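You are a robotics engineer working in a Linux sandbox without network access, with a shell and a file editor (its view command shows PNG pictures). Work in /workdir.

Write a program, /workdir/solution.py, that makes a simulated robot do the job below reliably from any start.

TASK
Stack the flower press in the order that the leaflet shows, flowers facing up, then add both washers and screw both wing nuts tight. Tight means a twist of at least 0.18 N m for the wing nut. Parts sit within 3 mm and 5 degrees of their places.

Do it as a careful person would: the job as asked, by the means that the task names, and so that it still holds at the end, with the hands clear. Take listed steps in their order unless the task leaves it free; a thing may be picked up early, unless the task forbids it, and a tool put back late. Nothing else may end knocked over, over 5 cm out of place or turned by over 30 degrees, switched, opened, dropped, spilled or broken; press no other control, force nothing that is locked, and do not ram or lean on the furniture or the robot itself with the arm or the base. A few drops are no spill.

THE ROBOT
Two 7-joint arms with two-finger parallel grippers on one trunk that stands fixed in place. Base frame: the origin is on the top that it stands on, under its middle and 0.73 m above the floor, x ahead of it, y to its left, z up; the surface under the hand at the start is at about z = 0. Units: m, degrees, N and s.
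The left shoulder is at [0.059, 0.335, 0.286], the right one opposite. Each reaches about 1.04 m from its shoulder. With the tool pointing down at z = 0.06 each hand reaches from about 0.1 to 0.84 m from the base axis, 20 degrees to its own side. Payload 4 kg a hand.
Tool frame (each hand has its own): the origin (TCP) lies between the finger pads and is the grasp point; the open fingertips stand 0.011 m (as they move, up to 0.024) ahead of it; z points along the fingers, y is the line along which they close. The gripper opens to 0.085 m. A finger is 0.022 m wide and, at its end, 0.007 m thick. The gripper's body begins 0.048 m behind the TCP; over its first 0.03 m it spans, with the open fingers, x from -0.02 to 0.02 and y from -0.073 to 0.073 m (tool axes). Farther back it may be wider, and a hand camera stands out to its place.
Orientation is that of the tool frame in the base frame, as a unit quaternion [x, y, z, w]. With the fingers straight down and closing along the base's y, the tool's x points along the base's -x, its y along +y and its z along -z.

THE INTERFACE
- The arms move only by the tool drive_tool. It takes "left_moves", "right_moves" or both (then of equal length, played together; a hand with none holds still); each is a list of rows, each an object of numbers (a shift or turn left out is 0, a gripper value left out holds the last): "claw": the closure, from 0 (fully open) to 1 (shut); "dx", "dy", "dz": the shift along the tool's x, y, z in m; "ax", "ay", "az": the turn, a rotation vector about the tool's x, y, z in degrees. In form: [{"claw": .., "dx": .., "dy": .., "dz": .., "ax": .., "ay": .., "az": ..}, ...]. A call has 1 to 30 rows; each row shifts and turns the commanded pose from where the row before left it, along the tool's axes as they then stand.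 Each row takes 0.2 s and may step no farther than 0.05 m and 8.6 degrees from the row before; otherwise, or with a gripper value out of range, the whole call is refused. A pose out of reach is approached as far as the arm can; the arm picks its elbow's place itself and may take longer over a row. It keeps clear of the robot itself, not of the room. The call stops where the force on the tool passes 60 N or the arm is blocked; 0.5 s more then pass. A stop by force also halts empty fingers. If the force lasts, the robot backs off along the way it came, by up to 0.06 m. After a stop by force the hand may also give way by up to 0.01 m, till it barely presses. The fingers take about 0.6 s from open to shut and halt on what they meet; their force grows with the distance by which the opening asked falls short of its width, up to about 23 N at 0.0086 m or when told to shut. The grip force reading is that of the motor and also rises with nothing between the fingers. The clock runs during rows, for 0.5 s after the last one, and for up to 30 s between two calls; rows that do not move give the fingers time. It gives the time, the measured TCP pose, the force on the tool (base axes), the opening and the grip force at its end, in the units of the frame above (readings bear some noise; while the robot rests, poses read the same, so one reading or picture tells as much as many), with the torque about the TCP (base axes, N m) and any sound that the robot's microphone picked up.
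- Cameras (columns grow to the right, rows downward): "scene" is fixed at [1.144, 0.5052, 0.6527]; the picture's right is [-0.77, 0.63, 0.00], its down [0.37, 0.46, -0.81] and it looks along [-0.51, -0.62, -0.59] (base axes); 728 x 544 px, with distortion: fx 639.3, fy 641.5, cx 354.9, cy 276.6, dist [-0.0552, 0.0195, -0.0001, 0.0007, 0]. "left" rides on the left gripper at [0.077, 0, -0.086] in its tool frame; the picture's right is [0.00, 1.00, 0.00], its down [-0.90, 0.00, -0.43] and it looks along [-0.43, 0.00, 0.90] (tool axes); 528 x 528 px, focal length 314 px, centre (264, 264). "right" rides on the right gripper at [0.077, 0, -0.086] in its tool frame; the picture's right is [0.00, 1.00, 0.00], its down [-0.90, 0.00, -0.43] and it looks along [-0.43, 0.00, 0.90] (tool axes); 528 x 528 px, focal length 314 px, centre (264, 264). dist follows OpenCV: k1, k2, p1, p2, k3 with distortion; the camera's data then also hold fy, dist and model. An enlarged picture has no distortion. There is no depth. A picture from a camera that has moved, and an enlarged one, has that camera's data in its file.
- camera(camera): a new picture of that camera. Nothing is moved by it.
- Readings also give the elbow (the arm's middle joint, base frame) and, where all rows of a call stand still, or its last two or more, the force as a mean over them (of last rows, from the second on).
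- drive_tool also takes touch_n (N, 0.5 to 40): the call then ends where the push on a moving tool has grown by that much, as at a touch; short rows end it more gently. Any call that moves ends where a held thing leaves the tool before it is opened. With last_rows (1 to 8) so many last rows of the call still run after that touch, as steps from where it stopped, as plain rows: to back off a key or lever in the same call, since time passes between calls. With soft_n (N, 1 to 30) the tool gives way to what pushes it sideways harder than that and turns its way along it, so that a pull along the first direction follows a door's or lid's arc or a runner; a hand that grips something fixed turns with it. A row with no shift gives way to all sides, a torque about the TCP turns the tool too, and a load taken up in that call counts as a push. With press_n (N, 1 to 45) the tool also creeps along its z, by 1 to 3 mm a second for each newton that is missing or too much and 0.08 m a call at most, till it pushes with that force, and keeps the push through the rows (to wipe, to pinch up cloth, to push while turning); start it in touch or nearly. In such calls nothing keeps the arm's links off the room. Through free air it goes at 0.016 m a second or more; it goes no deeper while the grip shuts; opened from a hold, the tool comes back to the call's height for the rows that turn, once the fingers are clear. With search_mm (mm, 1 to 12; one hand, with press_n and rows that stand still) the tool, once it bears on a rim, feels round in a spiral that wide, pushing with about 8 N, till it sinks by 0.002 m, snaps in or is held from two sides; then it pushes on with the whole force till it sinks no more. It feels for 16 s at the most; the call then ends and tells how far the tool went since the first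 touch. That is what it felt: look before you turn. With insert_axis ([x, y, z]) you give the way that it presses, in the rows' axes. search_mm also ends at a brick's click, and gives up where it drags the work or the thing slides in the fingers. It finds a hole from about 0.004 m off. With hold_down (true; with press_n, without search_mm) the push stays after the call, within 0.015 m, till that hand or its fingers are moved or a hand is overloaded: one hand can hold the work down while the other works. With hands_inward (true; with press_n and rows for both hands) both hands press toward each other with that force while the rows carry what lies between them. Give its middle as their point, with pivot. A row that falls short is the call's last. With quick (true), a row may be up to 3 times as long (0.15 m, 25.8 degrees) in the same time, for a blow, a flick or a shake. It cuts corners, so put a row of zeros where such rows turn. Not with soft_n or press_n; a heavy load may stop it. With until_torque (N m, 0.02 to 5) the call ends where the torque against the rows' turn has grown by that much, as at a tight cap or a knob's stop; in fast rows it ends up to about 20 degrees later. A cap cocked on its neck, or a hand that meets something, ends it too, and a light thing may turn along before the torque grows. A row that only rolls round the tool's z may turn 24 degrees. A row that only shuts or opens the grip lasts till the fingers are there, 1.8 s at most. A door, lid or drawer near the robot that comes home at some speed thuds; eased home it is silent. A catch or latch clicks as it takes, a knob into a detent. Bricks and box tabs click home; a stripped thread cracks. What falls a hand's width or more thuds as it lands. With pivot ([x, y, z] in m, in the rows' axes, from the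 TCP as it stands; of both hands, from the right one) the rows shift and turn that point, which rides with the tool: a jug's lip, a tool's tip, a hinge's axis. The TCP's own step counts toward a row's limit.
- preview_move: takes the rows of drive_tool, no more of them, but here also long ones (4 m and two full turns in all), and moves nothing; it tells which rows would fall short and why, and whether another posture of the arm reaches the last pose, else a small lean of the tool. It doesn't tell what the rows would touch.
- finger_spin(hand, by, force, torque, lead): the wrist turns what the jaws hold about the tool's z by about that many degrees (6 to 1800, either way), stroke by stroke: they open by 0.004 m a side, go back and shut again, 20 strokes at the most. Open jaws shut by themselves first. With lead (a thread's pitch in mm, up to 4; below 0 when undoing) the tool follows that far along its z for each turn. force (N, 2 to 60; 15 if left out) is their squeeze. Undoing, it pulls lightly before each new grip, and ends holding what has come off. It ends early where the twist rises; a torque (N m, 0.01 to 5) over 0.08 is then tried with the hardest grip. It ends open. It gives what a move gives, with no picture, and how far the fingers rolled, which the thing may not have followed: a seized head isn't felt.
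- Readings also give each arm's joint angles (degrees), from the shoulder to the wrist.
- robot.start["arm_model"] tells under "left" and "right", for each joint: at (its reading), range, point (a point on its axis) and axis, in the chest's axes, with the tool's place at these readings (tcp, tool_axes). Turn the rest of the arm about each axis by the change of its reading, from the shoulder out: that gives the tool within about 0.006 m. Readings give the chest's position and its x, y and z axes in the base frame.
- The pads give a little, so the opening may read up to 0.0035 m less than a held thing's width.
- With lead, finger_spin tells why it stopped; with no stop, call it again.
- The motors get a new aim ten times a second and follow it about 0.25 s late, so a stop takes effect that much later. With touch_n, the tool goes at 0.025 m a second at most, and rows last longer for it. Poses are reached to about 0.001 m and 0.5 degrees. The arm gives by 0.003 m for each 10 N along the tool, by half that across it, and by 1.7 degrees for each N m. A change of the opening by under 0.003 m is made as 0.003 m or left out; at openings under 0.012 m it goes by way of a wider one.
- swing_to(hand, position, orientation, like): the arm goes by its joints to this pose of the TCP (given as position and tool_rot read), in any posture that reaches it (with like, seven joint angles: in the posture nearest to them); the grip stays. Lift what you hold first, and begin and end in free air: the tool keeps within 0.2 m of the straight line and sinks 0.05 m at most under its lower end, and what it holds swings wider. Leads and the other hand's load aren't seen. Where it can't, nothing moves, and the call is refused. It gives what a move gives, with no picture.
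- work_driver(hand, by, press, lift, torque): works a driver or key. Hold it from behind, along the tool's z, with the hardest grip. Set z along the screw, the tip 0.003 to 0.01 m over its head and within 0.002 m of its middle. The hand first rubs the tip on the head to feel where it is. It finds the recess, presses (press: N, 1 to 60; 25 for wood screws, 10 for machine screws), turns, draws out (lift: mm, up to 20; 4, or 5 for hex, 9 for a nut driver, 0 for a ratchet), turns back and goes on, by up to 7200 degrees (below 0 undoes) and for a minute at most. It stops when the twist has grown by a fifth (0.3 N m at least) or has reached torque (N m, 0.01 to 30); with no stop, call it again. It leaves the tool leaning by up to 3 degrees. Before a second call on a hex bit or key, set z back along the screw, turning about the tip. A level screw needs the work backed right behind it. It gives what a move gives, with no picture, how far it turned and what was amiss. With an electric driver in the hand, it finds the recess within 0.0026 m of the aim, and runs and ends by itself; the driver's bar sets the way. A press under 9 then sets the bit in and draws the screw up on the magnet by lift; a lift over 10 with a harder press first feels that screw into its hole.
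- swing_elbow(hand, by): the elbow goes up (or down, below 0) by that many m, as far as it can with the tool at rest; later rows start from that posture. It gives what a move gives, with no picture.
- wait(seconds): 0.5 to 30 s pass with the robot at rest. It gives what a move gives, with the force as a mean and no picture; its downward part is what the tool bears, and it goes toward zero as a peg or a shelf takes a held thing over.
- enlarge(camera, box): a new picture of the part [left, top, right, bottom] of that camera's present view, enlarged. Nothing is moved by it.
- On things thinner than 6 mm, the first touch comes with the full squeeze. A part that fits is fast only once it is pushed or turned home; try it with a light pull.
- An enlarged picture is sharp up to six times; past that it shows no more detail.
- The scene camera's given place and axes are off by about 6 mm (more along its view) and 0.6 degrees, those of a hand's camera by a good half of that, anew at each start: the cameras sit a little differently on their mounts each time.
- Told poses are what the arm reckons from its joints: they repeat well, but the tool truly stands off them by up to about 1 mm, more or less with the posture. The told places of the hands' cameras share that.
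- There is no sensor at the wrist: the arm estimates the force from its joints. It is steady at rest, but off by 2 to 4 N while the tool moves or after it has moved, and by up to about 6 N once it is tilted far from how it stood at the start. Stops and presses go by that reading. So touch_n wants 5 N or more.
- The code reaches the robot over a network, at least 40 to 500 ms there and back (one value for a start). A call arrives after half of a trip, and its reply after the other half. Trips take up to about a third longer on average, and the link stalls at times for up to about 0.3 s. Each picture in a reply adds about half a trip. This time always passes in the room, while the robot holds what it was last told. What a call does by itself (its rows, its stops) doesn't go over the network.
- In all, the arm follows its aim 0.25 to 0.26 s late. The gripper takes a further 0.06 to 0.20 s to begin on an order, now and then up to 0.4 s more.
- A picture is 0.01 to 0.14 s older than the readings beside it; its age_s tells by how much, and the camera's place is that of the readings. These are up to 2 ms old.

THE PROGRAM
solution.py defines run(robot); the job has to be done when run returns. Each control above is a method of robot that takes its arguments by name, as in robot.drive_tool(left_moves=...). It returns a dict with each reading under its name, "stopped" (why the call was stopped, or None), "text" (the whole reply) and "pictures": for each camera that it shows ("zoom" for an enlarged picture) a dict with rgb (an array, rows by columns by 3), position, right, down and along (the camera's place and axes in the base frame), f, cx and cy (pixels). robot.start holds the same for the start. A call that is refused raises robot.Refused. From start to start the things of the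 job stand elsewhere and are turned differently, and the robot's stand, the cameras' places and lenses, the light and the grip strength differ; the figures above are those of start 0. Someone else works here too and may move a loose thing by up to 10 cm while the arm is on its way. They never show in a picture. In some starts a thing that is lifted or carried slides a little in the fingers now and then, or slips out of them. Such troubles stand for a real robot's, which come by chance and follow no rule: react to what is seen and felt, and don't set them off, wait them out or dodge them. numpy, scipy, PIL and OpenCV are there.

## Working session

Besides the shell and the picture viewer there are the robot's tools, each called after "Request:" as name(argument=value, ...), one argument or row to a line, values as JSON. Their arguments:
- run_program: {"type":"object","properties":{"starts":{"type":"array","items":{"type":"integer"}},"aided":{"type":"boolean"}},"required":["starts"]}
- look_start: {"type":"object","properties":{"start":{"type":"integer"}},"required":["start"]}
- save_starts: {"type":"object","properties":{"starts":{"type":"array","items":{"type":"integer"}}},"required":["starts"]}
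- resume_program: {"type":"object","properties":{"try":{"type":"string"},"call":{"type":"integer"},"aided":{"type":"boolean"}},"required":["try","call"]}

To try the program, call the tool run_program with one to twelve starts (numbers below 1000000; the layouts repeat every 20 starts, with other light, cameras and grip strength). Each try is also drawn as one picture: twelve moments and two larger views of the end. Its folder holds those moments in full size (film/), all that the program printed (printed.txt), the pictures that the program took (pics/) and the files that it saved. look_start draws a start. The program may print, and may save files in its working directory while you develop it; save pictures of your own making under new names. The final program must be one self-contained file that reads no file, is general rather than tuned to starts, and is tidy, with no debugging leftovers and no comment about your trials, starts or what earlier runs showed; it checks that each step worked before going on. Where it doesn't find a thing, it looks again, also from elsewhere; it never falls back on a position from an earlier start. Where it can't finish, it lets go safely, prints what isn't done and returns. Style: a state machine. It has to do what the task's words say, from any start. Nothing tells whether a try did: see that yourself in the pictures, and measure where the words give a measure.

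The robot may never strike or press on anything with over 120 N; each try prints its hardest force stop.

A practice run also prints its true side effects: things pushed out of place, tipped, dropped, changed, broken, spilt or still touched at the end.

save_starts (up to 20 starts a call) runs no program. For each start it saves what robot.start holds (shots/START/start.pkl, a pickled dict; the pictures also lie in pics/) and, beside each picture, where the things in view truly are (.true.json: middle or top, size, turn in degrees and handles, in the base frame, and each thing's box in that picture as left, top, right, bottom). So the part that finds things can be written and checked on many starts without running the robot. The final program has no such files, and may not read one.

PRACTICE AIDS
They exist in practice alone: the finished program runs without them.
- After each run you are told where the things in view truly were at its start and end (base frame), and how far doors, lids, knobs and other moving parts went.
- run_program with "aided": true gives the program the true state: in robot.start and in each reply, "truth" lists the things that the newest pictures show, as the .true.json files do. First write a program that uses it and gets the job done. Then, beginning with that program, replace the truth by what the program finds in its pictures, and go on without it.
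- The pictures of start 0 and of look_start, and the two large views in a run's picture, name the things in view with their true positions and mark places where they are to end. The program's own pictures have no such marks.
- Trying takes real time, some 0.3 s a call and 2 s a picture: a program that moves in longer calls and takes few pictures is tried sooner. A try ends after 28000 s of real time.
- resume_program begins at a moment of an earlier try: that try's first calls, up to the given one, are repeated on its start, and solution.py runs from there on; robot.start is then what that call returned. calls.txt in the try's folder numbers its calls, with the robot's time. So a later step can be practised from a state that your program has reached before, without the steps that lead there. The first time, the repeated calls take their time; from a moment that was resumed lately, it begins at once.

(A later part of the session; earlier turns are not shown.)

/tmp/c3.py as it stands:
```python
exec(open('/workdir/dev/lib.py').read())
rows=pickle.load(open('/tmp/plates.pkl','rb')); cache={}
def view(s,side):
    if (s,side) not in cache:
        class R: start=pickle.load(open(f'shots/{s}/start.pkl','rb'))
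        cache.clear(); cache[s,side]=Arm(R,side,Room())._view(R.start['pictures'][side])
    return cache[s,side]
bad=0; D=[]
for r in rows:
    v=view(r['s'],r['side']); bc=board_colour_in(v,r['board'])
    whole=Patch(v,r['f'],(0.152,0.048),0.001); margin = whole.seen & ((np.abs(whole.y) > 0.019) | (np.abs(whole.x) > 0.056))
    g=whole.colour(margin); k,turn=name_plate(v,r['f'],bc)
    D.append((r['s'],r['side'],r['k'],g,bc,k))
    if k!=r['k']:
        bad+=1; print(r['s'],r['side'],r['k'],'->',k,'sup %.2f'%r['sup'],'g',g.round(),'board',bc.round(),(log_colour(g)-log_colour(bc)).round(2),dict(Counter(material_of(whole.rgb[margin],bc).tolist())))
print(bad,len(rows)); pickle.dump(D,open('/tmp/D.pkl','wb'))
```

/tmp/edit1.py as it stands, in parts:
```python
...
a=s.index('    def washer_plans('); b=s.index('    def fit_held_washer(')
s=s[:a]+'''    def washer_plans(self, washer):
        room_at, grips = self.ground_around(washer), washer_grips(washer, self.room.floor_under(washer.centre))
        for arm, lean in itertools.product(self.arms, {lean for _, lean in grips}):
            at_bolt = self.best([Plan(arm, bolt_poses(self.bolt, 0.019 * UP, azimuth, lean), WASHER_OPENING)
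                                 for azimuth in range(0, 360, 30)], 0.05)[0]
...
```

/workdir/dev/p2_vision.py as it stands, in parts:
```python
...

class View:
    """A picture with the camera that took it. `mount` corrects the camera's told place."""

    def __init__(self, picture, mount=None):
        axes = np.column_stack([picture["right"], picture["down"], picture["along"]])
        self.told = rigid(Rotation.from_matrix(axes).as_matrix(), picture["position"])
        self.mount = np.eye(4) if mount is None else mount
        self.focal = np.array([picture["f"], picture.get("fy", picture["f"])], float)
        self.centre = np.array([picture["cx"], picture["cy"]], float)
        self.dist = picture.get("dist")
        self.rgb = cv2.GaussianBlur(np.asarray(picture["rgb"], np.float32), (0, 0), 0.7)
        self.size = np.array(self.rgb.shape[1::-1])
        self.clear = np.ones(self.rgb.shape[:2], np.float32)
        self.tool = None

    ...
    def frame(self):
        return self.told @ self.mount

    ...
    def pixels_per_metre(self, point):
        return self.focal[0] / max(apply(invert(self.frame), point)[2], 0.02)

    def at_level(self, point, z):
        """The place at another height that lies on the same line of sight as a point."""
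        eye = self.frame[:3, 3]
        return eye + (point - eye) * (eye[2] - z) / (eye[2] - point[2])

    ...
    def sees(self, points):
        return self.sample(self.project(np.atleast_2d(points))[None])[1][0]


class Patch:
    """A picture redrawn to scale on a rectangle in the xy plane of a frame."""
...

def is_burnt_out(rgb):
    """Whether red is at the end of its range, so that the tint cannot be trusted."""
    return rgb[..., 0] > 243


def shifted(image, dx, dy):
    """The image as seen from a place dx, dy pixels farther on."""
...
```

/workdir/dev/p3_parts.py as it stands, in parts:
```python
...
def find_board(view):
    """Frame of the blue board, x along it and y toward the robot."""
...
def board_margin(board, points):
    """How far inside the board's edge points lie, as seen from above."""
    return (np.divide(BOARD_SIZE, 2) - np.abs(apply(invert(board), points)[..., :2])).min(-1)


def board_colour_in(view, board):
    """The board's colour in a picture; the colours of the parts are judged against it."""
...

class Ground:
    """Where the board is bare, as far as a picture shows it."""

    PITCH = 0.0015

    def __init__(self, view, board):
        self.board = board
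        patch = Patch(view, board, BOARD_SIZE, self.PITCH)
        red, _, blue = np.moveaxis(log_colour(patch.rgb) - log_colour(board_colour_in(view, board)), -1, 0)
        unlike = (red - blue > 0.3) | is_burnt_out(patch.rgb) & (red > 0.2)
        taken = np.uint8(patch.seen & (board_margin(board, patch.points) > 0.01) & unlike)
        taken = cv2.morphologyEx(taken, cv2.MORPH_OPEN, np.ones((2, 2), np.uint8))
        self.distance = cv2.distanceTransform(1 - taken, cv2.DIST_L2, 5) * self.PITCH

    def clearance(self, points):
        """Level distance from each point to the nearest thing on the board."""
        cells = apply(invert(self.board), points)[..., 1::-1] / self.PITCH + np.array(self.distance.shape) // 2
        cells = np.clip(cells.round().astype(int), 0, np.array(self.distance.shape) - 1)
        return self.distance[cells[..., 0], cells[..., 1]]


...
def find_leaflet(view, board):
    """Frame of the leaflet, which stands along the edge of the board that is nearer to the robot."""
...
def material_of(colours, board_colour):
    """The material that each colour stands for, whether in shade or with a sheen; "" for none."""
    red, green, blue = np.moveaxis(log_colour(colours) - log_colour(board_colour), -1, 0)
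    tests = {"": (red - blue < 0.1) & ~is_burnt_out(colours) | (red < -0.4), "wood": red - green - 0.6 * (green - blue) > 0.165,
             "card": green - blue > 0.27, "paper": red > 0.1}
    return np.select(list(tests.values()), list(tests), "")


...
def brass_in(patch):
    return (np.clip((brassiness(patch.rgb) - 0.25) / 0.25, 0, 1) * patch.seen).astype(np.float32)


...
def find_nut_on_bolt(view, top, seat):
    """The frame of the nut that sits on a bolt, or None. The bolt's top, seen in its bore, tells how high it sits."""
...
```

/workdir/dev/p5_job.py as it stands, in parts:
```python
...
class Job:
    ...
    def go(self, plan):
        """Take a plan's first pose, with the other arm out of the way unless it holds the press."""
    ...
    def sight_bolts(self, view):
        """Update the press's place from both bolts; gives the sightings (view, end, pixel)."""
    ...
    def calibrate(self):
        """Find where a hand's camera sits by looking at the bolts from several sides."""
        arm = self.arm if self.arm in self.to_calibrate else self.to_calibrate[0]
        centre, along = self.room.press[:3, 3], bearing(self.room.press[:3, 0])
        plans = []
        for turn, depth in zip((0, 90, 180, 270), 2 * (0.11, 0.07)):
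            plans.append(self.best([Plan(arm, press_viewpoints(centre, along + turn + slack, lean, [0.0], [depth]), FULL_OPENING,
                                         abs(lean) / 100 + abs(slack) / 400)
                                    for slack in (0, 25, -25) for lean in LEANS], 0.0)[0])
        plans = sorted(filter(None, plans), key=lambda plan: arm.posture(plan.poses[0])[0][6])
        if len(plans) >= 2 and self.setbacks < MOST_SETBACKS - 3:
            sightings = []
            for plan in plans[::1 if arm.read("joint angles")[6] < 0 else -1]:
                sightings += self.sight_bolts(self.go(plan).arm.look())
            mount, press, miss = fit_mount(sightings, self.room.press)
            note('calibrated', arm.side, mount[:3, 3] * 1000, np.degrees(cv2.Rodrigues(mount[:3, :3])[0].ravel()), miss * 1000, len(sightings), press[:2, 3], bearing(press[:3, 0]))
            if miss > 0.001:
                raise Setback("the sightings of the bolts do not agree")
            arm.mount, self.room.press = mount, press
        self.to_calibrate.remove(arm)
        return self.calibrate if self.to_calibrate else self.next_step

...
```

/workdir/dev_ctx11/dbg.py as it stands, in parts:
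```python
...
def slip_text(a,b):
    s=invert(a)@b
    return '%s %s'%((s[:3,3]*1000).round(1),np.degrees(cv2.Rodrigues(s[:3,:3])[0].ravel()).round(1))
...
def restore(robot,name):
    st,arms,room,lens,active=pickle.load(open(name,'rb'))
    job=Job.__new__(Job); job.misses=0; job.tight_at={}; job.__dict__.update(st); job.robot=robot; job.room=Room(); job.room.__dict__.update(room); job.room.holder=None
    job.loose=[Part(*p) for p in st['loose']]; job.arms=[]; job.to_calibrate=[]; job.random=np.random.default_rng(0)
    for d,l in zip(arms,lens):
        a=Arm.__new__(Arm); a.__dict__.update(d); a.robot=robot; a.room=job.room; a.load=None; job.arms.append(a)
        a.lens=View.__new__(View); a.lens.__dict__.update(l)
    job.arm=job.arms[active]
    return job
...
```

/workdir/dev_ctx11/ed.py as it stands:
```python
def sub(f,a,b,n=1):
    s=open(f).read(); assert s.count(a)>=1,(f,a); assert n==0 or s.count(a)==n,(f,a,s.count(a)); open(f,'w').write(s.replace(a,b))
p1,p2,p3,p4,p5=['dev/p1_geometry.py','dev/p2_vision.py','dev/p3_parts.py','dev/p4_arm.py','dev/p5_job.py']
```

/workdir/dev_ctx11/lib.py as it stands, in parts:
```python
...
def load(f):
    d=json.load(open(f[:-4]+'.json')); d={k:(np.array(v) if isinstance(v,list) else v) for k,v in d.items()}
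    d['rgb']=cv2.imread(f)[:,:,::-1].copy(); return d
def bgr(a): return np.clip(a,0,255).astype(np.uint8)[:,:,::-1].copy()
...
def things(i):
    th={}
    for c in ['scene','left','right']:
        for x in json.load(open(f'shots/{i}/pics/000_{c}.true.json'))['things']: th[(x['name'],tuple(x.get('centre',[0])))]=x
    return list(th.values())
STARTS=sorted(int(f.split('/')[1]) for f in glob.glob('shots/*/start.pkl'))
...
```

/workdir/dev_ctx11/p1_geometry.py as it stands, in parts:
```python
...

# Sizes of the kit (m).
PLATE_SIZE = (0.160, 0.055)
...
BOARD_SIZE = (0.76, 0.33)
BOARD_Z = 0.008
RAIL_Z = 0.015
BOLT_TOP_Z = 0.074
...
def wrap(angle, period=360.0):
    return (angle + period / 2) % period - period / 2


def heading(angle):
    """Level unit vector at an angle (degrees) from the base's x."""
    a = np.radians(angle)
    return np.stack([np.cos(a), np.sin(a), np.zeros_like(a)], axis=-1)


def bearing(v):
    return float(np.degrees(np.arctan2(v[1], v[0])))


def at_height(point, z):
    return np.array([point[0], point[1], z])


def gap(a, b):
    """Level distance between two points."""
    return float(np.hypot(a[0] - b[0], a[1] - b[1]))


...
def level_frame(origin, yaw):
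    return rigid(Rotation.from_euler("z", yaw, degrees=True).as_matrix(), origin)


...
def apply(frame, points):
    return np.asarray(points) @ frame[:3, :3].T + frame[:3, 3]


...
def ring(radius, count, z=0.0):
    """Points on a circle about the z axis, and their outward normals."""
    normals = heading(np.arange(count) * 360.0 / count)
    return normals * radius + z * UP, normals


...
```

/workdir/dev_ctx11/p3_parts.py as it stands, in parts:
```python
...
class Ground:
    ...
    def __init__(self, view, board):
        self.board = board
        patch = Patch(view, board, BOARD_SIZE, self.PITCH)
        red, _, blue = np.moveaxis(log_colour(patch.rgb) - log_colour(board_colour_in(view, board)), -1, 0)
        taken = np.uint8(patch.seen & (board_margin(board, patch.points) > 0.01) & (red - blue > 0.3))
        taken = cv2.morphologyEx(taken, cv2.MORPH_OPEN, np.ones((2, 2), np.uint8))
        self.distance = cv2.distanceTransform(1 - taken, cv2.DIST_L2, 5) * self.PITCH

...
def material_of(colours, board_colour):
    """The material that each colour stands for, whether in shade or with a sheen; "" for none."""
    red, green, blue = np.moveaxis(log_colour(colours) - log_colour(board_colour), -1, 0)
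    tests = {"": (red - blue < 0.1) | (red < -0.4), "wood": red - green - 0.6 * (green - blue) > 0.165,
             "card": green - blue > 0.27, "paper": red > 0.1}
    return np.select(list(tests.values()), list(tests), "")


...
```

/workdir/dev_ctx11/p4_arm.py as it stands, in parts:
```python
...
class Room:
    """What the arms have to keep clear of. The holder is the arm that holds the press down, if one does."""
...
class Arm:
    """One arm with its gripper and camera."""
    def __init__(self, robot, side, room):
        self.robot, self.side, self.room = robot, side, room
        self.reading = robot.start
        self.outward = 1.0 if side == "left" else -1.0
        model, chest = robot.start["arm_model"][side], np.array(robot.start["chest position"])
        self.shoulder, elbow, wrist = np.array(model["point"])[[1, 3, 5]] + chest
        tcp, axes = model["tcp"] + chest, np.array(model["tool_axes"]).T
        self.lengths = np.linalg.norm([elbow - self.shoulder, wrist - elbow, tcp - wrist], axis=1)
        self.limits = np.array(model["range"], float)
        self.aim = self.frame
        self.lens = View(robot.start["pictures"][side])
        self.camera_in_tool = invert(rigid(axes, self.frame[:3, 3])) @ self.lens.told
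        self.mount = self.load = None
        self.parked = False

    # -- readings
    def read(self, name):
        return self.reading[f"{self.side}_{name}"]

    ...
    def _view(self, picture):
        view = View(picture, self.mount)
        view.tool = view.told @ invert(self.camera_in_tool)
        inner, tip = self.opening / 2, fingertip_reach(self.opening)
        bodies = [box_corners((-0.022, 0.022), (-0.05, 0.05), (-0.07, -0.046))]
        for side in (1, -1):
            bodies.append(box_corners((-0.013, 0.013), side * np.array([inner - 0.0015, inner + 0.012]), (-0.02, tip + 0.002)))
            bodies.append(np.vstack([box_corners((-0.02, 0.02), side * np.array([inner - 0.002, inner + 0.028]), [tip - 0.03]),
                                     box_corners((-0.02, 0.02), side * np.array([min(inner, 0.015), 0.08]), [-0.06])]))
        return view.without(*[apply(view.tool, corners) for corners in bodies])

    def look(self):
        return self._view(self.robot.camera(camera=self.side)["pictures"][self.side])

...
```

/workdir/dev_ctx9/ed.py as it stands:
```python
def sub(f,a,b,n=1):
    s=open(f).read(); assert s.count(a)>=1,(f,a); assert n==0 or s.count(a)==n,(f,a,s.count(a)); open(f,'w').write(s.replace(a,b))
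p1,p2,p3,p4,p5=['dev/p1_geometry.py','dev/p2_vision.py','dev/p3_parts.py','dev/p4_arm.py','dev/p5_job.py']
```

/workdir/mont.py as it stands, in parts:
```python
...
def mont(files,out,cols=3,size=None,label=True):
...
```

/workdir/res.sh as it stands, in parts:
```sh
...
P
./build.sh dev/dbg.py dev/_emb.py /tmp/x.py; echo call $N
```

```bash
cd /workdir; cat > /tmp/c6.py <<'EOF'
exec(open('/workdir/dev/lib.py').read())
cv2.setNumThreads(1)
for s in STARTS[int(sys.argv[1])::2]:
    class R: start=pickle.load(open(f'shots/{s}/start.pkl','rb'))
    T=things(s); sv=View(R.start['pictures']['scene'])
    try:
        board=find_board(sv); leaf=find_leaflet(sv,board)
    except Setback as e: print(s,'FAIL',e); continue
    for t in T:
        if 'leaflet' in t['name'] and 'centre' in t:
            tl=level_frame(at_height(t['centre'],0)+0.0965*heading(t['yaw']-90),t['yaw'])
            if gap(tl[:3,3],leaf[:3,3])>0.03 or abs(wrap(bearing(tl[:3,0])-bearing(leaf[:3,0])))>3: print(s,'leaflet off',slip_text(tl,leaf))
            break
    room=Room(); room.board=board
    for side in ('left','right'):
        arm=Arm(R,side,room); v=arm._view(R.start['pictures'][side])
        for t in json.load(open(f'shots/{s}/pics/000_{side}.true.json'))['things']:
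            if t['name'] not in('wing nut','washer') or 'centre' not in t: continue
            c=np.array(t['centre'])
            if not v.sees(c+ring(0.03,8)[0]).all() or v.pixels_per_metre(c)<750: continue
            f=(find_nuts if 'nut' in t['name'] else find_washers)(v,level_frame(at_height(c,BOARD_Z if 'nut' in t['name'] else RAIL_Z),0.),(0.07,0.07))
            ok=[p for p in f if gap(p.centre,c)<0.018]
            print('R',s,side,t['name'].split()[-1],'%.2f'%max([p.score for p in ok],default=0),len(f)-len(ok),int(v.pixels_per_metre(c)))
EOF
(python3 /tmp/c6.py 0 > /tmp/o0.txt & python3 /tmp/c6.py 1 > /tmp/o1.txt; wait); cat /tmp/o0.txt /tmp/o1.txt > /tmp/o.txt; grep -v "^R" /tmp/o.txt; for k in nut washer; do echo $k $(grep -c " $k " /tmp/o.txt); grep " $k " /tmp/o.txt | sort -k5 -n | head -14; done
```

```text
242 FAIL the leaflet is not in sight
nut 181
R 1002 right nut 0.00 0 881
R 2 left nut 0.00 0 753
R 236 right nut 0.00 0 900
R 262 right nut 0.00 0 753
R 135 right nut 0.31 0 945
R 202 right nut 0.31 0 768
R 254 right nut 0.31 0 757
R 22 right nut 0.33 0 870
R 238 right nut 0.35 0 761
R 255 right nut 0.35 0 835
R 227 left nut 0.36 0 843
R 12 right nut 0.38 0 771
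R 23 right nut 0.39 0 828
R 11 left nut 0.40 0 902
washer 163
R 295 right washer 0.00 0 777
R 281 left washer 0.59 0 842
R 1002 right washer 0.60 0 828
R 236 left washer 0.60 0 804
R 250 left washer 0.60 0 859
R 215 right washer 0.61 0 766
R 247 left washer 0.61 0 986
R 259 left washer 0.61 0 936
R 207 right washer 0.62 0 792
R 228 left washer 0.62 0 811
R 204 left washer 0.64 0 1010
R 207 left washer 0.65 0 779
R 277 right washer 0.66 0 828
R 36 right washer 0.66 0 909
```

```bash
cd /workdir; cat > /tmp/c7.py <<'EOF'
exec(open('/workdir/dev/lib.py').read())
ims=[]
for s,side in ((1002,'right'),(2,'left'),(236,'right'),(262,'right'),(135,'right'),(202,'right'),(254,'right'),(22,'right'),(238,'right'),(255,'right')):
    class R: start=pickle.load(open(f'shots/{s}/start.pkl','rb'))
    v=Arm(R,side,Room())._view(R.start['pictures'][side])
    for t in json.load(open(f'shots/{s}/pics/000_{side}.true.json'))['things']:
        if t['name']=='wing nut' and 'centre' in t:
            c=np.array(t['centre']); p=Patch(v,level_frame(c,0.),(0.08,0.08),0.0004); im=bgr(p.rgb); b=bgr(np.dstack([brass_in(p)*255]*3))
            im=np.vstack([im,b]); cv2.putText(im,f'{s}{side[0]}',(5,25),0,0.8,(0,255,255),2); ims.append(im)
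mont(ims[:16],'/tmp/m1.png',8)
EOF
python3 /tmp/c7.py
```

```text
(no output)
```

View /tmp/m1.png

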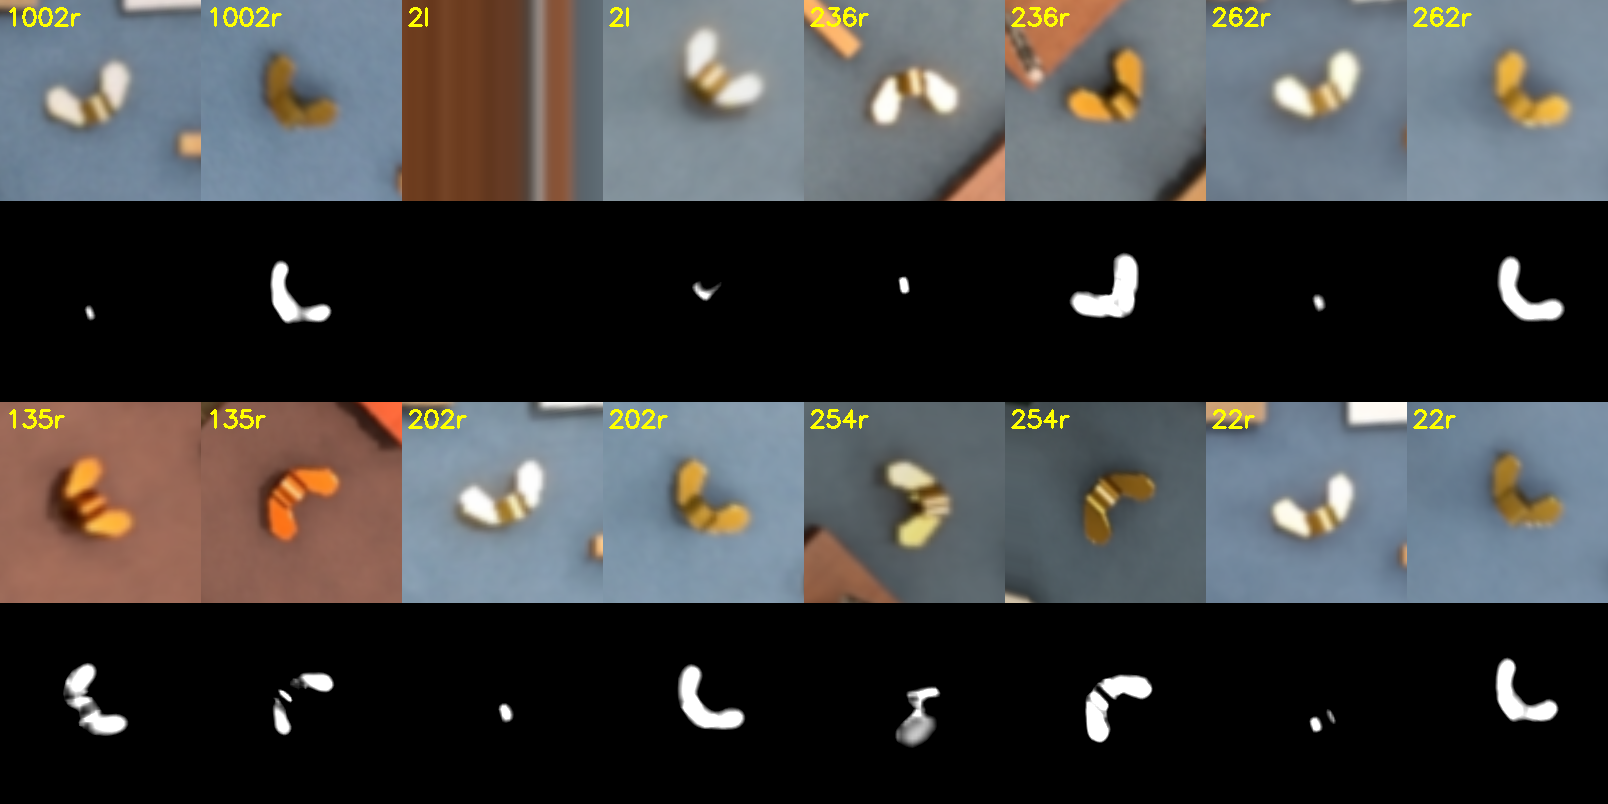

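View /workdir/shots/242/pics/000_scene.png

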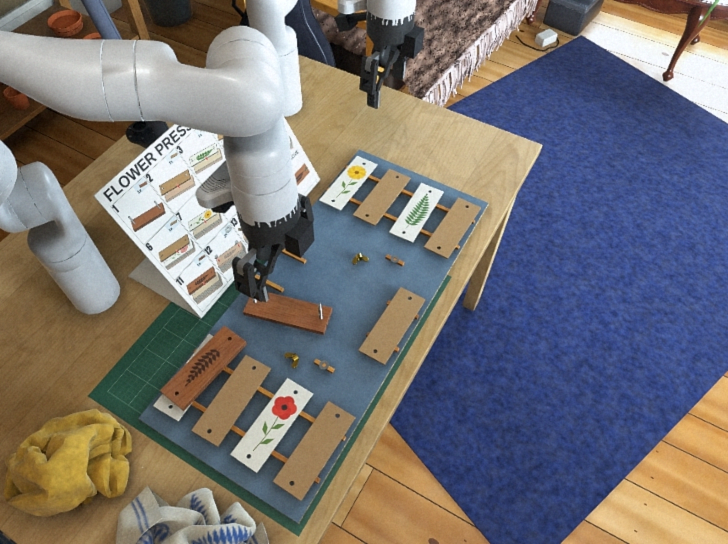

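```bash
cd /workdir; ls runs | tail -14 | tr '\n' ' '; R=runs/029_start118; ls $R/*.pkl | tr '\n' ' '; grep -n "nut on bolt" $R/printed.txt | head -20; ls $R/pics | grep zoom.png | tail -24 | tr '\n' ' '
```

```text
029_start118 030_start116 031_start116 032_start116 033_start116 034_start116 035_start116 036_start123 036_start127 036_start131 036_start137 037_start127 038_start127 039_start135 runs/029_start118/job102.pkl runs/029_start118/job122.pkl runs/029_start118/job145.pkl runs/029_start118/job167.pkl runs/029_start118/job189.pkl runs/029_start118/job211.pkl runs/029_start118/job278.pkl runs/029_start118/job303.pkl runs/029_start118/job326.pkl runs/029_start118/job351.pkl runs/029_start118/job394.pkl runs/029_start118/job582.pkl runs/029_start118/job66.pkl runs/029_start118/job778.pkl runs/029_start118/job807.pkl runs/029_start118/job809.pkl runs/029_start118/job811.pkl 365:     nut on bolt [0.109 0.019 5.381] 151.727 0.319
375:     nut on bolt [-1.396 -0.112  4.502] 172.863 1.017
384:     nut on bolt [ 1.519 -0.957  1.646] 13.505 0.944
390:     nut on bolt [2.967 0.65  1.426] 34.272 0.836
396:     nut on bolt [-0.585  0.9    0.603] 80.022 0.948
423:     nut on bolt [-0.362  1.394  1.095] 80.711 2.1
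440:     nut on bolt [-0.251 -0.342  0.987] 80.19 1.646
452:     nut on bolt [-0.136 -0.902  0.241] 82.832 0.431
464:     nut on bolt [-0.782 -0.081 -0.386] 84.297 0.195
476:     nut on bolt [-0.301  0.051 -0.903] 85.483 0.13
488:     nut on bolt [-0.605 -1.201 -2.885] 88.642 0.448
500:     nut on bolt [-0.272 -0.163 -3.044] 91.411 0.733
509:     nut on bolt [-1.486  2.709 -2.021] 58.678 1.343
567:     nut on bolt [0.192 0.715 4.932] 138.481 0.801
576:     nut on bolt [-0.033  0.613  4.357] 158.219 0.699
585:     nut on bolt [0.205 0.094 1.646] 178.746 0.354
591:     nut on bolt [0.586 0.286 1.348] 1.323 0.558
597:     nut on bolt [0.261 0.134 0.87 ] 2.877 0.653
612:     nut on bolt [1.232 0.261 0.549] 3.453 1.734
624:     nut on bolt [ 1.361 -0.405  0.135] 3.634 0.268
628_zoom.png 638_zoom.png 655_zoom.png 671_zoom.png 684_zoom.png 693_zoom.png 694_zoom.png 704_zoom.png 719_zoom.png 735_zoom.png 741_zoom.png 747_zoom.png 758_zoom.png 770_zoom.png 782_zoom.png 795_zoom.png 807_zoom.png 819_zoom.png 830_zoom.png 839_zoom.png 851_zoom.png 860_zoom.png 868_zoom.png 870_zoom.png 
```

```bash
cd /workdir; cat > /tmp/c8.py <<'EOF'
exec(open('/workdir/dev/lib.py').read())
R='runs/029_start118'
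job=restore(type('R',(),{})(),R+'/job811.pkl')
base=np.array([105,125,142.])
casts={'none':(1,1,1),'red':(1.42,0.82,0.6),'magenta':(1.5,1.2,1.3),'blue':(0.85,1.1,1.25),'dark':(.55,.55,.55),'bright':(1.6,1.6,1.6)}
ims=[]
for n in ('449','480','520','655','694','741','807','868'):
    fs=sorted(glob.glob(R+'/pics/*_zoom.png')); f=min(fs,key=lambda x:abs(int(x.split('/')[-1][:3])-int(n)))
    d=load(f); out=[]
    for name,g in casts.items():
        e=dict(d); e['rgb']=np.clip(d['rgb']*np.array(g),0,255).astype(np.uint8)
        best=None
        for arm in job.arms:
            if best: break
            arm.reading[arm.side+'_gripper_width']=0.042
            v=arm._view(e)
            eye=v.frame[:3,3]; top=v.at_level(apply(v.frame,np.append((v.size/2-v.centre)/v.focal,1)*0.1),BOLT_TOP_Z)
            best=(find_nut_on_bolt(v,top,job.seat),)
        nut=best[0]; out.append(name+' '+('None' if nut is None else '%.1f/%.0f'%((nut[2,3]-job.seat)*1000,bearing(nut[:3,0])%180)))
        if name=='red': ims.append(bgr(e['rgb']))
    print(f[-12:],' | '.join(out),flush=True)
mont(ims,'/tmp/m1.png',4,300)
EOF
python3 /tmp/c8.py
```

```text
442_zoom.png none None | red None | magenta None | blue None | dark None | bright None
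475_zoom.png none 9.9/152 | red 2.2/152 | magenta 8.4/152 | blue 10.1/152 | dark 8.9/152 | bright None
522_zoom.png none 0.7/80 | red None | magenta 0.5/81 | blue 5.3/80 | dark 0.9/80 | bright 0.7/81
655_zoom.png none None | red None | magenta None | blue None | dark None | bright None
694_zoom.png none 6.5/138 | red None | magenta 7.3/138 | blue 8.6/138 | dark 8.2/138 | bright 1.0/132
741_zoom.png none 4.1/1 | red 3.5/1 | magenta 4.3/1 | blue 4.4/1 | dark 3.8/1 | bright None
807_zoom.png none -2.6/8 | red None | magenta -2.7/8 | blue -1.9/9 | dark -3.5/8 | bright -2.1/8
868_zoom.png none -0.9/136 | red None | magenta -0.9/136 | blue -1.0/136 | dark -0.9/136 | bright -0.9/136
```

```bash
cd /workdir; cat > /tmp/ed1.py <<'EOF'
exec(open('dev/ed.py').read())
sub(p3,'''(red - blue < 0.1) & ~is_burnt_out(colours) | (red < -0.4)''','''(red - blue < 0.1) | (red < -0.4)''')
sub(p3,'''        unlike = (red - blue > 0.3) | is_burnt_out(patch.rgb) & (red > 0.2)
        taken = np.uint8(patch.seen & (board_margin(board, patch.points) > 0.01) & unlike)
''','''        taken = np.uint8(patch.seen & (board_margin(board, patch.points) > 0.01) & (red - blue > 0.3))
''')
sub(p2,'''def is_burnt_out(rgb):
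    """Whether red is at the end of its range, so that the tint cannot be trusted."""
    return rgb[..., 0] > 243


''','')
sub(p2,'''class View:
    """A picture with the camera that took it. `mount` corrects the camera's told place."""

    def __init__(self, picture, mount=None):
''','''def balanced(rgb, gains):
    """Colours with a cast taken out; a channel that was burnt out is made as bright as the brightest."""
    burnt, rgb = np.clip((rgb - 235) / 18, 0, 1), rgb * np.float32(gains)
    return rgb + burnt * (rgb.max(-1, keepdims=True) - rgb)


class View:
    """A picture with the camera that took it. `mount` corrects the camera's told place, `gains` its colours."""

    def __init__(self, picture, mount=None, gains=1.0):
''')
sub(p2,'''cv2.GaussianBlur(np.asarray(picture["rgb"], np.float32), (0, 0), 0.7)''','''balanced(cv2.GaussianBlur(np.asarray(picture["rgb"], np.float32), (0, 0), 0.7), gains)''')
sub(p3,'''class Ground:
''','''def colour_gains(view, board):
    """Factors for red, green and blue that give the board its true tint in a picture."""
    gains = BOARD_COLOUR / np.maximum(board_colour_in(view, board), 1.0)
    return gains / np.prod(gains) ** (1 / 3)


class Ground:
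''')
sub(p1,'''BOARD_Z = 0.008
''','''BOARD_COLOUR = (110, 128, 142)
BOARD_Z = 0.008
''')
sub(p1,'''# Sizes of the kit (m).''','''# The kit; lengths are in metres.''')
sub(p4,'''        self.mount = self.load = None
''','''        self.mount = self.load = None
        self.gains = 1.0
''')
sub(p4,'''View(picture, self.mount)''','''View(picture, self.mount, self.gains)''')
sub(p5,'''        """Find where a hand's camera sits by looking at the bolts from several sides."""''','''        """Find where a hand's camera sits by looking at the bolts from several sides, and its colour cast."""''')
sub(p5,'''                sightings += self.sight_bolts(self.go(plan).arm.look())
''','''                view = self.go(plan).arm.look()
                arm.gains = arm.gains * colour_gains(view, self.room.board)
                sightings += self.sight_bolts(view)
''')
sub(p5,'''len(sightings), press[:2, 3], bearing(press[:3, 0]))''','''len(sightings), press[:2, 3], bearing(press[:3, 0]), arm.gains)''')
sub('dev/dbg.py','''a=Arm.__new__(Arm); a.__dict__.update(d)''','''a=Arm.__new__(Arm); a.gains=1.0; a.__dict__.update(d)''')
EOF
python3 /tmp/ed1.py
sed -i "s/cache\[s,side\]=Arm(R,side,Room())._view(R.start\['pictures'\]\[side\])/a=Arm(R,side,Room()); a.gains=colour_gains(a._view(R.start['pictures'][side]),r['board']); cache[s,side]=a._view(R.start['pictures'][side])/" /tmp/c3.py; python3 /tmp/c3.py | cut -c1-100
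sed -i "s/            v=arm._view(e)/            arm.gains=1\/np.array(g)*np.prod(g)**(1\/3); v=arm._view(e)/" /tmp/c8.py; python3 /tmp/c8.py
sed -i "s/        arm=Arm(R,side,room); v=arm._view(R.start\['pictures'\]\[side\])/        arm=Arm(R,side,room); v=arm._view(R.start['pictures'][side])\n        try: arm.gains=colour_gains(v,board); v=arm._view(R.start['pictures'][side])\n        except Setback: pass/" /tmp/c6.py
(python3 /tmp/c6.py 0 > /tmp/o0.txt & python3 /tmp/c6.py 1 > /tmp/o1.txt; wait); cat /tmp/o0.txt /tmp/o1.txt > /tmp/o.txt; grep -v "^R" /tmp/o.txt; for k in nut washer; do echo $k $(grep -c " $k " /tmp/o.txt); grep " $k " /tmp/o.txt | sort -k5 -n | head -10; done; grep "135 " /tmp/o.txt
```

```text
2 right poppy -> None sup 1.00 g [243. 248. 251.] board [134. 156. 173.] [0.56 0.44 0.36] {'paper': 
16 right lid -> base sup 0.73 g [164. 101.  61.] board [ 99. 115. 128.] [ 0.46 -0.12 -0.65] {'wood':
18 right lavender -> None sup 0.59 g [165. 119.  99.] board [103. 120. 133.] [ 0.44 -0.   -0.27] {'w
22 right lavender -> base sup 0.46 g [198. 128.  88.] board [116. 135. 150.] [ 0.49 -0.05 -0.48] {'p
202 right lavender -> lid sup 0.54 g [224. 152. 114.] board [128. 149. 165.] [ 0.52  0.02 -0.34] {'p
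222 right lavender -> lid sup 0.64 g [150. 104.  76.] board [113. 131. 145.] [ 0.26 -0.21 -0.58] {'p
228 right poppy -> None sup 0.38 g [212. 127. 133.] board [106. 124. 137.] [ 0.64  0.02 -0.03] {'': 
236 right lid -> base sup 0.78 g [183. 114.  70.] board [110. 128. 142.] [ 0.47 -0.11 -0.64] {'wood'
238 right lavender -> base sup 0.49 g [185. 130.  96.] board [115. 134. 148.] [ 0.44 -0.03 -0.39] {'
242 right lavender -> lid sup 0.54 g [161.  97.  60.] board [111. 129. 143.] [ 0.34 -0.25 -0.76] {'p
262 right lavender -> lid sup 0.42 g [184. 123.  85.] board [118. 138. 153.] [ 0.41 -0.11 -0.53] {'w
298 right lavender -> lid sup 0.41 g [134.  86.  62.] board [ 88. 103. 114.] [ 0.37 -0.15 -0.53] {'w
1002 right lavender -> lid sup 0.61 g [187. 123.  87.] board [114. 133. 147.] [ 0.45 -0.07 -0.48] {'
13 927
442_zoom.png none None | red None | magenta None | blue None | dark None | bright None
475_zoom.png none 8.6/152 | red 8.9/152 | magenta 9.4/152 | blue 8.7/152 | dark 8.9/152 | bright None
522_zoom.png none 0.7/80 | red 0.7/81 | magenta 0.7/81 | blue 0.8/80 | dark 0.9/80 | bright 0.7/81
655_zoom.png none None | red None | magenta None | blue None | dark None | bright None
694_zoom.png none 10.1/138 | red 13.8/139 | magenta 7.5/138 | blue -0.5/137 | dark 8.2/138 | bright 1.0/132
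741_zoom.png none 4.3/1 | red 4.0/1 | magenta 3.6/1 | blue 4.2/1 | dark 3.8/1 | bright -1.4/0
807_zoom.png none -2.6/8 | red -2.3/8 | magenta -2.6/8 | blue -2.8/8 | dark -3.5/8 | bright -2.2/8
868_zoom.png none -0.9/136 | red -0.9/136 | magenta -0.9/136 | blue -0.9/136 | dark -0.9/136 | bright -0.9/136
242 FAIL the leaflet is not in sight
nut 181
R 1002 right nut 0.00 0 881
R 2 left nut 0.00 0 753
R 236 right nut 0.00 0 900
R 262 right nut 0.00 0 753
R 202 right nut 0.30 0 768
R 254 right nut 0.31 0 757
R 12 right nut 0.32 0 771
R 238 right nut 0.32 0 761
R 22 right nut 0.35 0 870
R 227 left nut 0.35 0 843
washer 163
R 295 right washer 0.00 0 777
R 281 left washer 0.59 0 842
R 1002 right washer 0.60 0 828
R 236 left washer 0.60 0 804
R 250 left washer 0.60 0 859
R 215 right washer 0.61 0 766
R 247 left washer 0.61 0 986
R 259 left washer 0.61 0 936
R 207 right washer 0.62 0 792
R 204 left washer 0.64 0 1010
R 135 left washer 0.82 0 988
R 135 right washer 0.91 0 821
R 135 right nut 0.70 0 945
```

```bash
cd /workdir && ls && wc -l dev/*.py && cat build.sh && cat dev/p1_geometry.py
```

```text
__pycache__
build.sh
dev
dev_ctx11
dev_ctx3
dev_ctx4
dev_ctx5
dev_ctx6
dev_ctx7
dev_ctx8
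dev_ctx9
emb.sh
lg.sh
mont.py
pics
res.sh
res2.sh
runs
shots
solution.py
start0
summ.py
t.py
v
     2 dev/_emb.py
    39 dev/base.py
    15 dev/cheap.py
    73 dev/dbg.py
    25 dev/e1.py
    33 dev/e2.py
    35 dev/e3.py
    15 dev/e4.py
    49 dev/e5.py
    37 dev/e6.py
    20 dev/e7.py
    16 dev/e8.py
     3 dev/ed.py
    20 dev/geo.py
    42 dev/lib.py
   131 dev/p1_geometry.py
   262 dev/p2_vision.py
   492 dev/p3_parts.py
   444 dev/p4_arm.py
  1024 dev/p5_job.py
  2777 total
#!/bin/sh
cd /workdir; cat dev/p[0-9]*.py "$@" > solution.py; python3 -m py_compile solution.py
"""Assemble a flower press with a two-armed robot.

The leaflet gives the order of the sheets. Each sheet, the lid and the washers are
threaded onto the two bolts of the base; each wing nut is stood up, set on its bolt
and turned until it is tight. The file holds, in this order: geometry, vision, the
arms, and the state machine that does the job.
"""
import copy
import itertools
from collections import Counter
from dataclasses import dataclass

import cv2
import numpy as np
from scipy.optimize import least_squares
from scipy.spatial.transform import Rotation

# The kit; lengths are in metres.
PLATE_SIZE = (0.160, 0.055)
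HOLE_X = 0.066
HOLE_RADIUS = 0.0038
FLOWERS = ("fern", "poppy", "marigold", "lavender")
KIT = (*FLOWERS, *5 * ["spacer"], "lid")
THICKNESS = {"base": 0.014, "lid": 0.012, "spacer": 0.004, **dict.fromkeys(FLOWERS, 0.0025)}
BOARD_SIZE = (0.76, 0.33)
BOARD_COLOUR = (110, 128, 142)
BOARD_Z = 0.008
RAIL_Z = 0.015
BOLT_TOP_Z = 0.074
BOLT_RADIUS = 0.003
BOLT_FLAT_RADIUS = 0.002
BOLT_CHAMFER = 0.0012
WASHER_RADIUS = 0.009
WASHER_BORE = 0.0033
WASHER_THICKNESS = 0.0016
HUB_RADIUS = 0.0067
HUB_HEIGHT = 0.009
WING_RADIUS = 0.017
WING_TIP = 0.012
NUT_HEIGHT = 0.0186
THREAD_PITCH = 0.001
WING_OUTLINE = 0.001 * np.array([(6.7, 1.5), (9.2, 2.2), (16.5, 10.5), (16.9, 12.0), (16.2, 16.0),
                                 (14.9, 17.9), (13.0, 18.6), (9.7, 18.0), (8.6, 16.8), (5.2, 9.0)])
LEAFLET_SIZE = (0.420, 0.3035)
LEAFLET_SLOPE = np.radians(60.0)
LEAFLET_CELL = (0.0803, 0.088)
LEAFLET_TOP_ROW = 0.0765

UP = np.array([0.0, 0.0, 1.0])


class Setback(Exception):
    """A step did not work out; the state machine decides how to go on."""


# ---------------------------------------------------------------- geometry

def unit(v):
    return v / np.maximum(np.linalg.norm(v, axis=-1, keepdims=True), 1e-12)


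def wrap(angle, period=360.0):
    return (angle + period / 2) % period - period / 2


def heading(angle):
    """Level unit vector at an angle (degrees) from the base's x."""
    a = np.radians(angle)
    return np.stack([np.cos(a), np.sin(a), np.zeros_like(a)], axis=-1)


def bearing(v):
    return float(np.degrees(np.arctan2(v[1], v[0])))


def at_height(point, z):
    return np.array([point[0], point[1], z])


def gap(a, b):
    """Level distance between two points."""
    return float(np.hypot(a[0] - b[0], a[1] - b[1]))


def rigid(rotation, origin):
    frame = np.eye(4)
    frame[:3, :3], frame[:3, 3] = rotation, origin
    return frame


def level_frame(origin, yaw):
    return rigid(Rotation.from_euler("z", yaw, degrees=True).as_matrix(), origin)


def translated(frame, shift):
    return rigid(frame[:3, :3], frame[:3, 3] + shift)


def nudge(step):
    """Frame for a small shift (m) and rotation vector (radians)."""
    return rigid(cv2.Rodrigues(np.array(step[3:6], float))[0], step[:3])


def apply(frame, points):
    return np.asarray(points) @ frame[:3, :3].T + frame[:3, 3]


def invert(frame):
    return rigid(frame[:3, :3].T, -frame[:3, :3].T @ frame[:3, 3])


def tilt_of(frame):
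    return float(np.degrees(np.arccos(np.clip(frame[2, 2], -1, 1))))


def box_corners(xs, ys, zs):
    return np.array(list(itertools.product(xs, ys, zs)))


def ring(radius, count, z=0.0):
    """Points on a circle about the z axis, and their outward normals."""
    normals = heading(np.arange(count) * 360.0 / count)
    return normals * radius + z * UP, normals


def fingertip_reach(opening):
    """How far the fingertips stand ahead of the TCP; they swing forward as they close."""
    return float(np.interp(opening, [0.0, 0.017, 0.034, 0.055, 0.07, 0.085],
                           [0.0240, 0.0238, 0.0227, 0.0196, 0.0160, 0.0110]))
```

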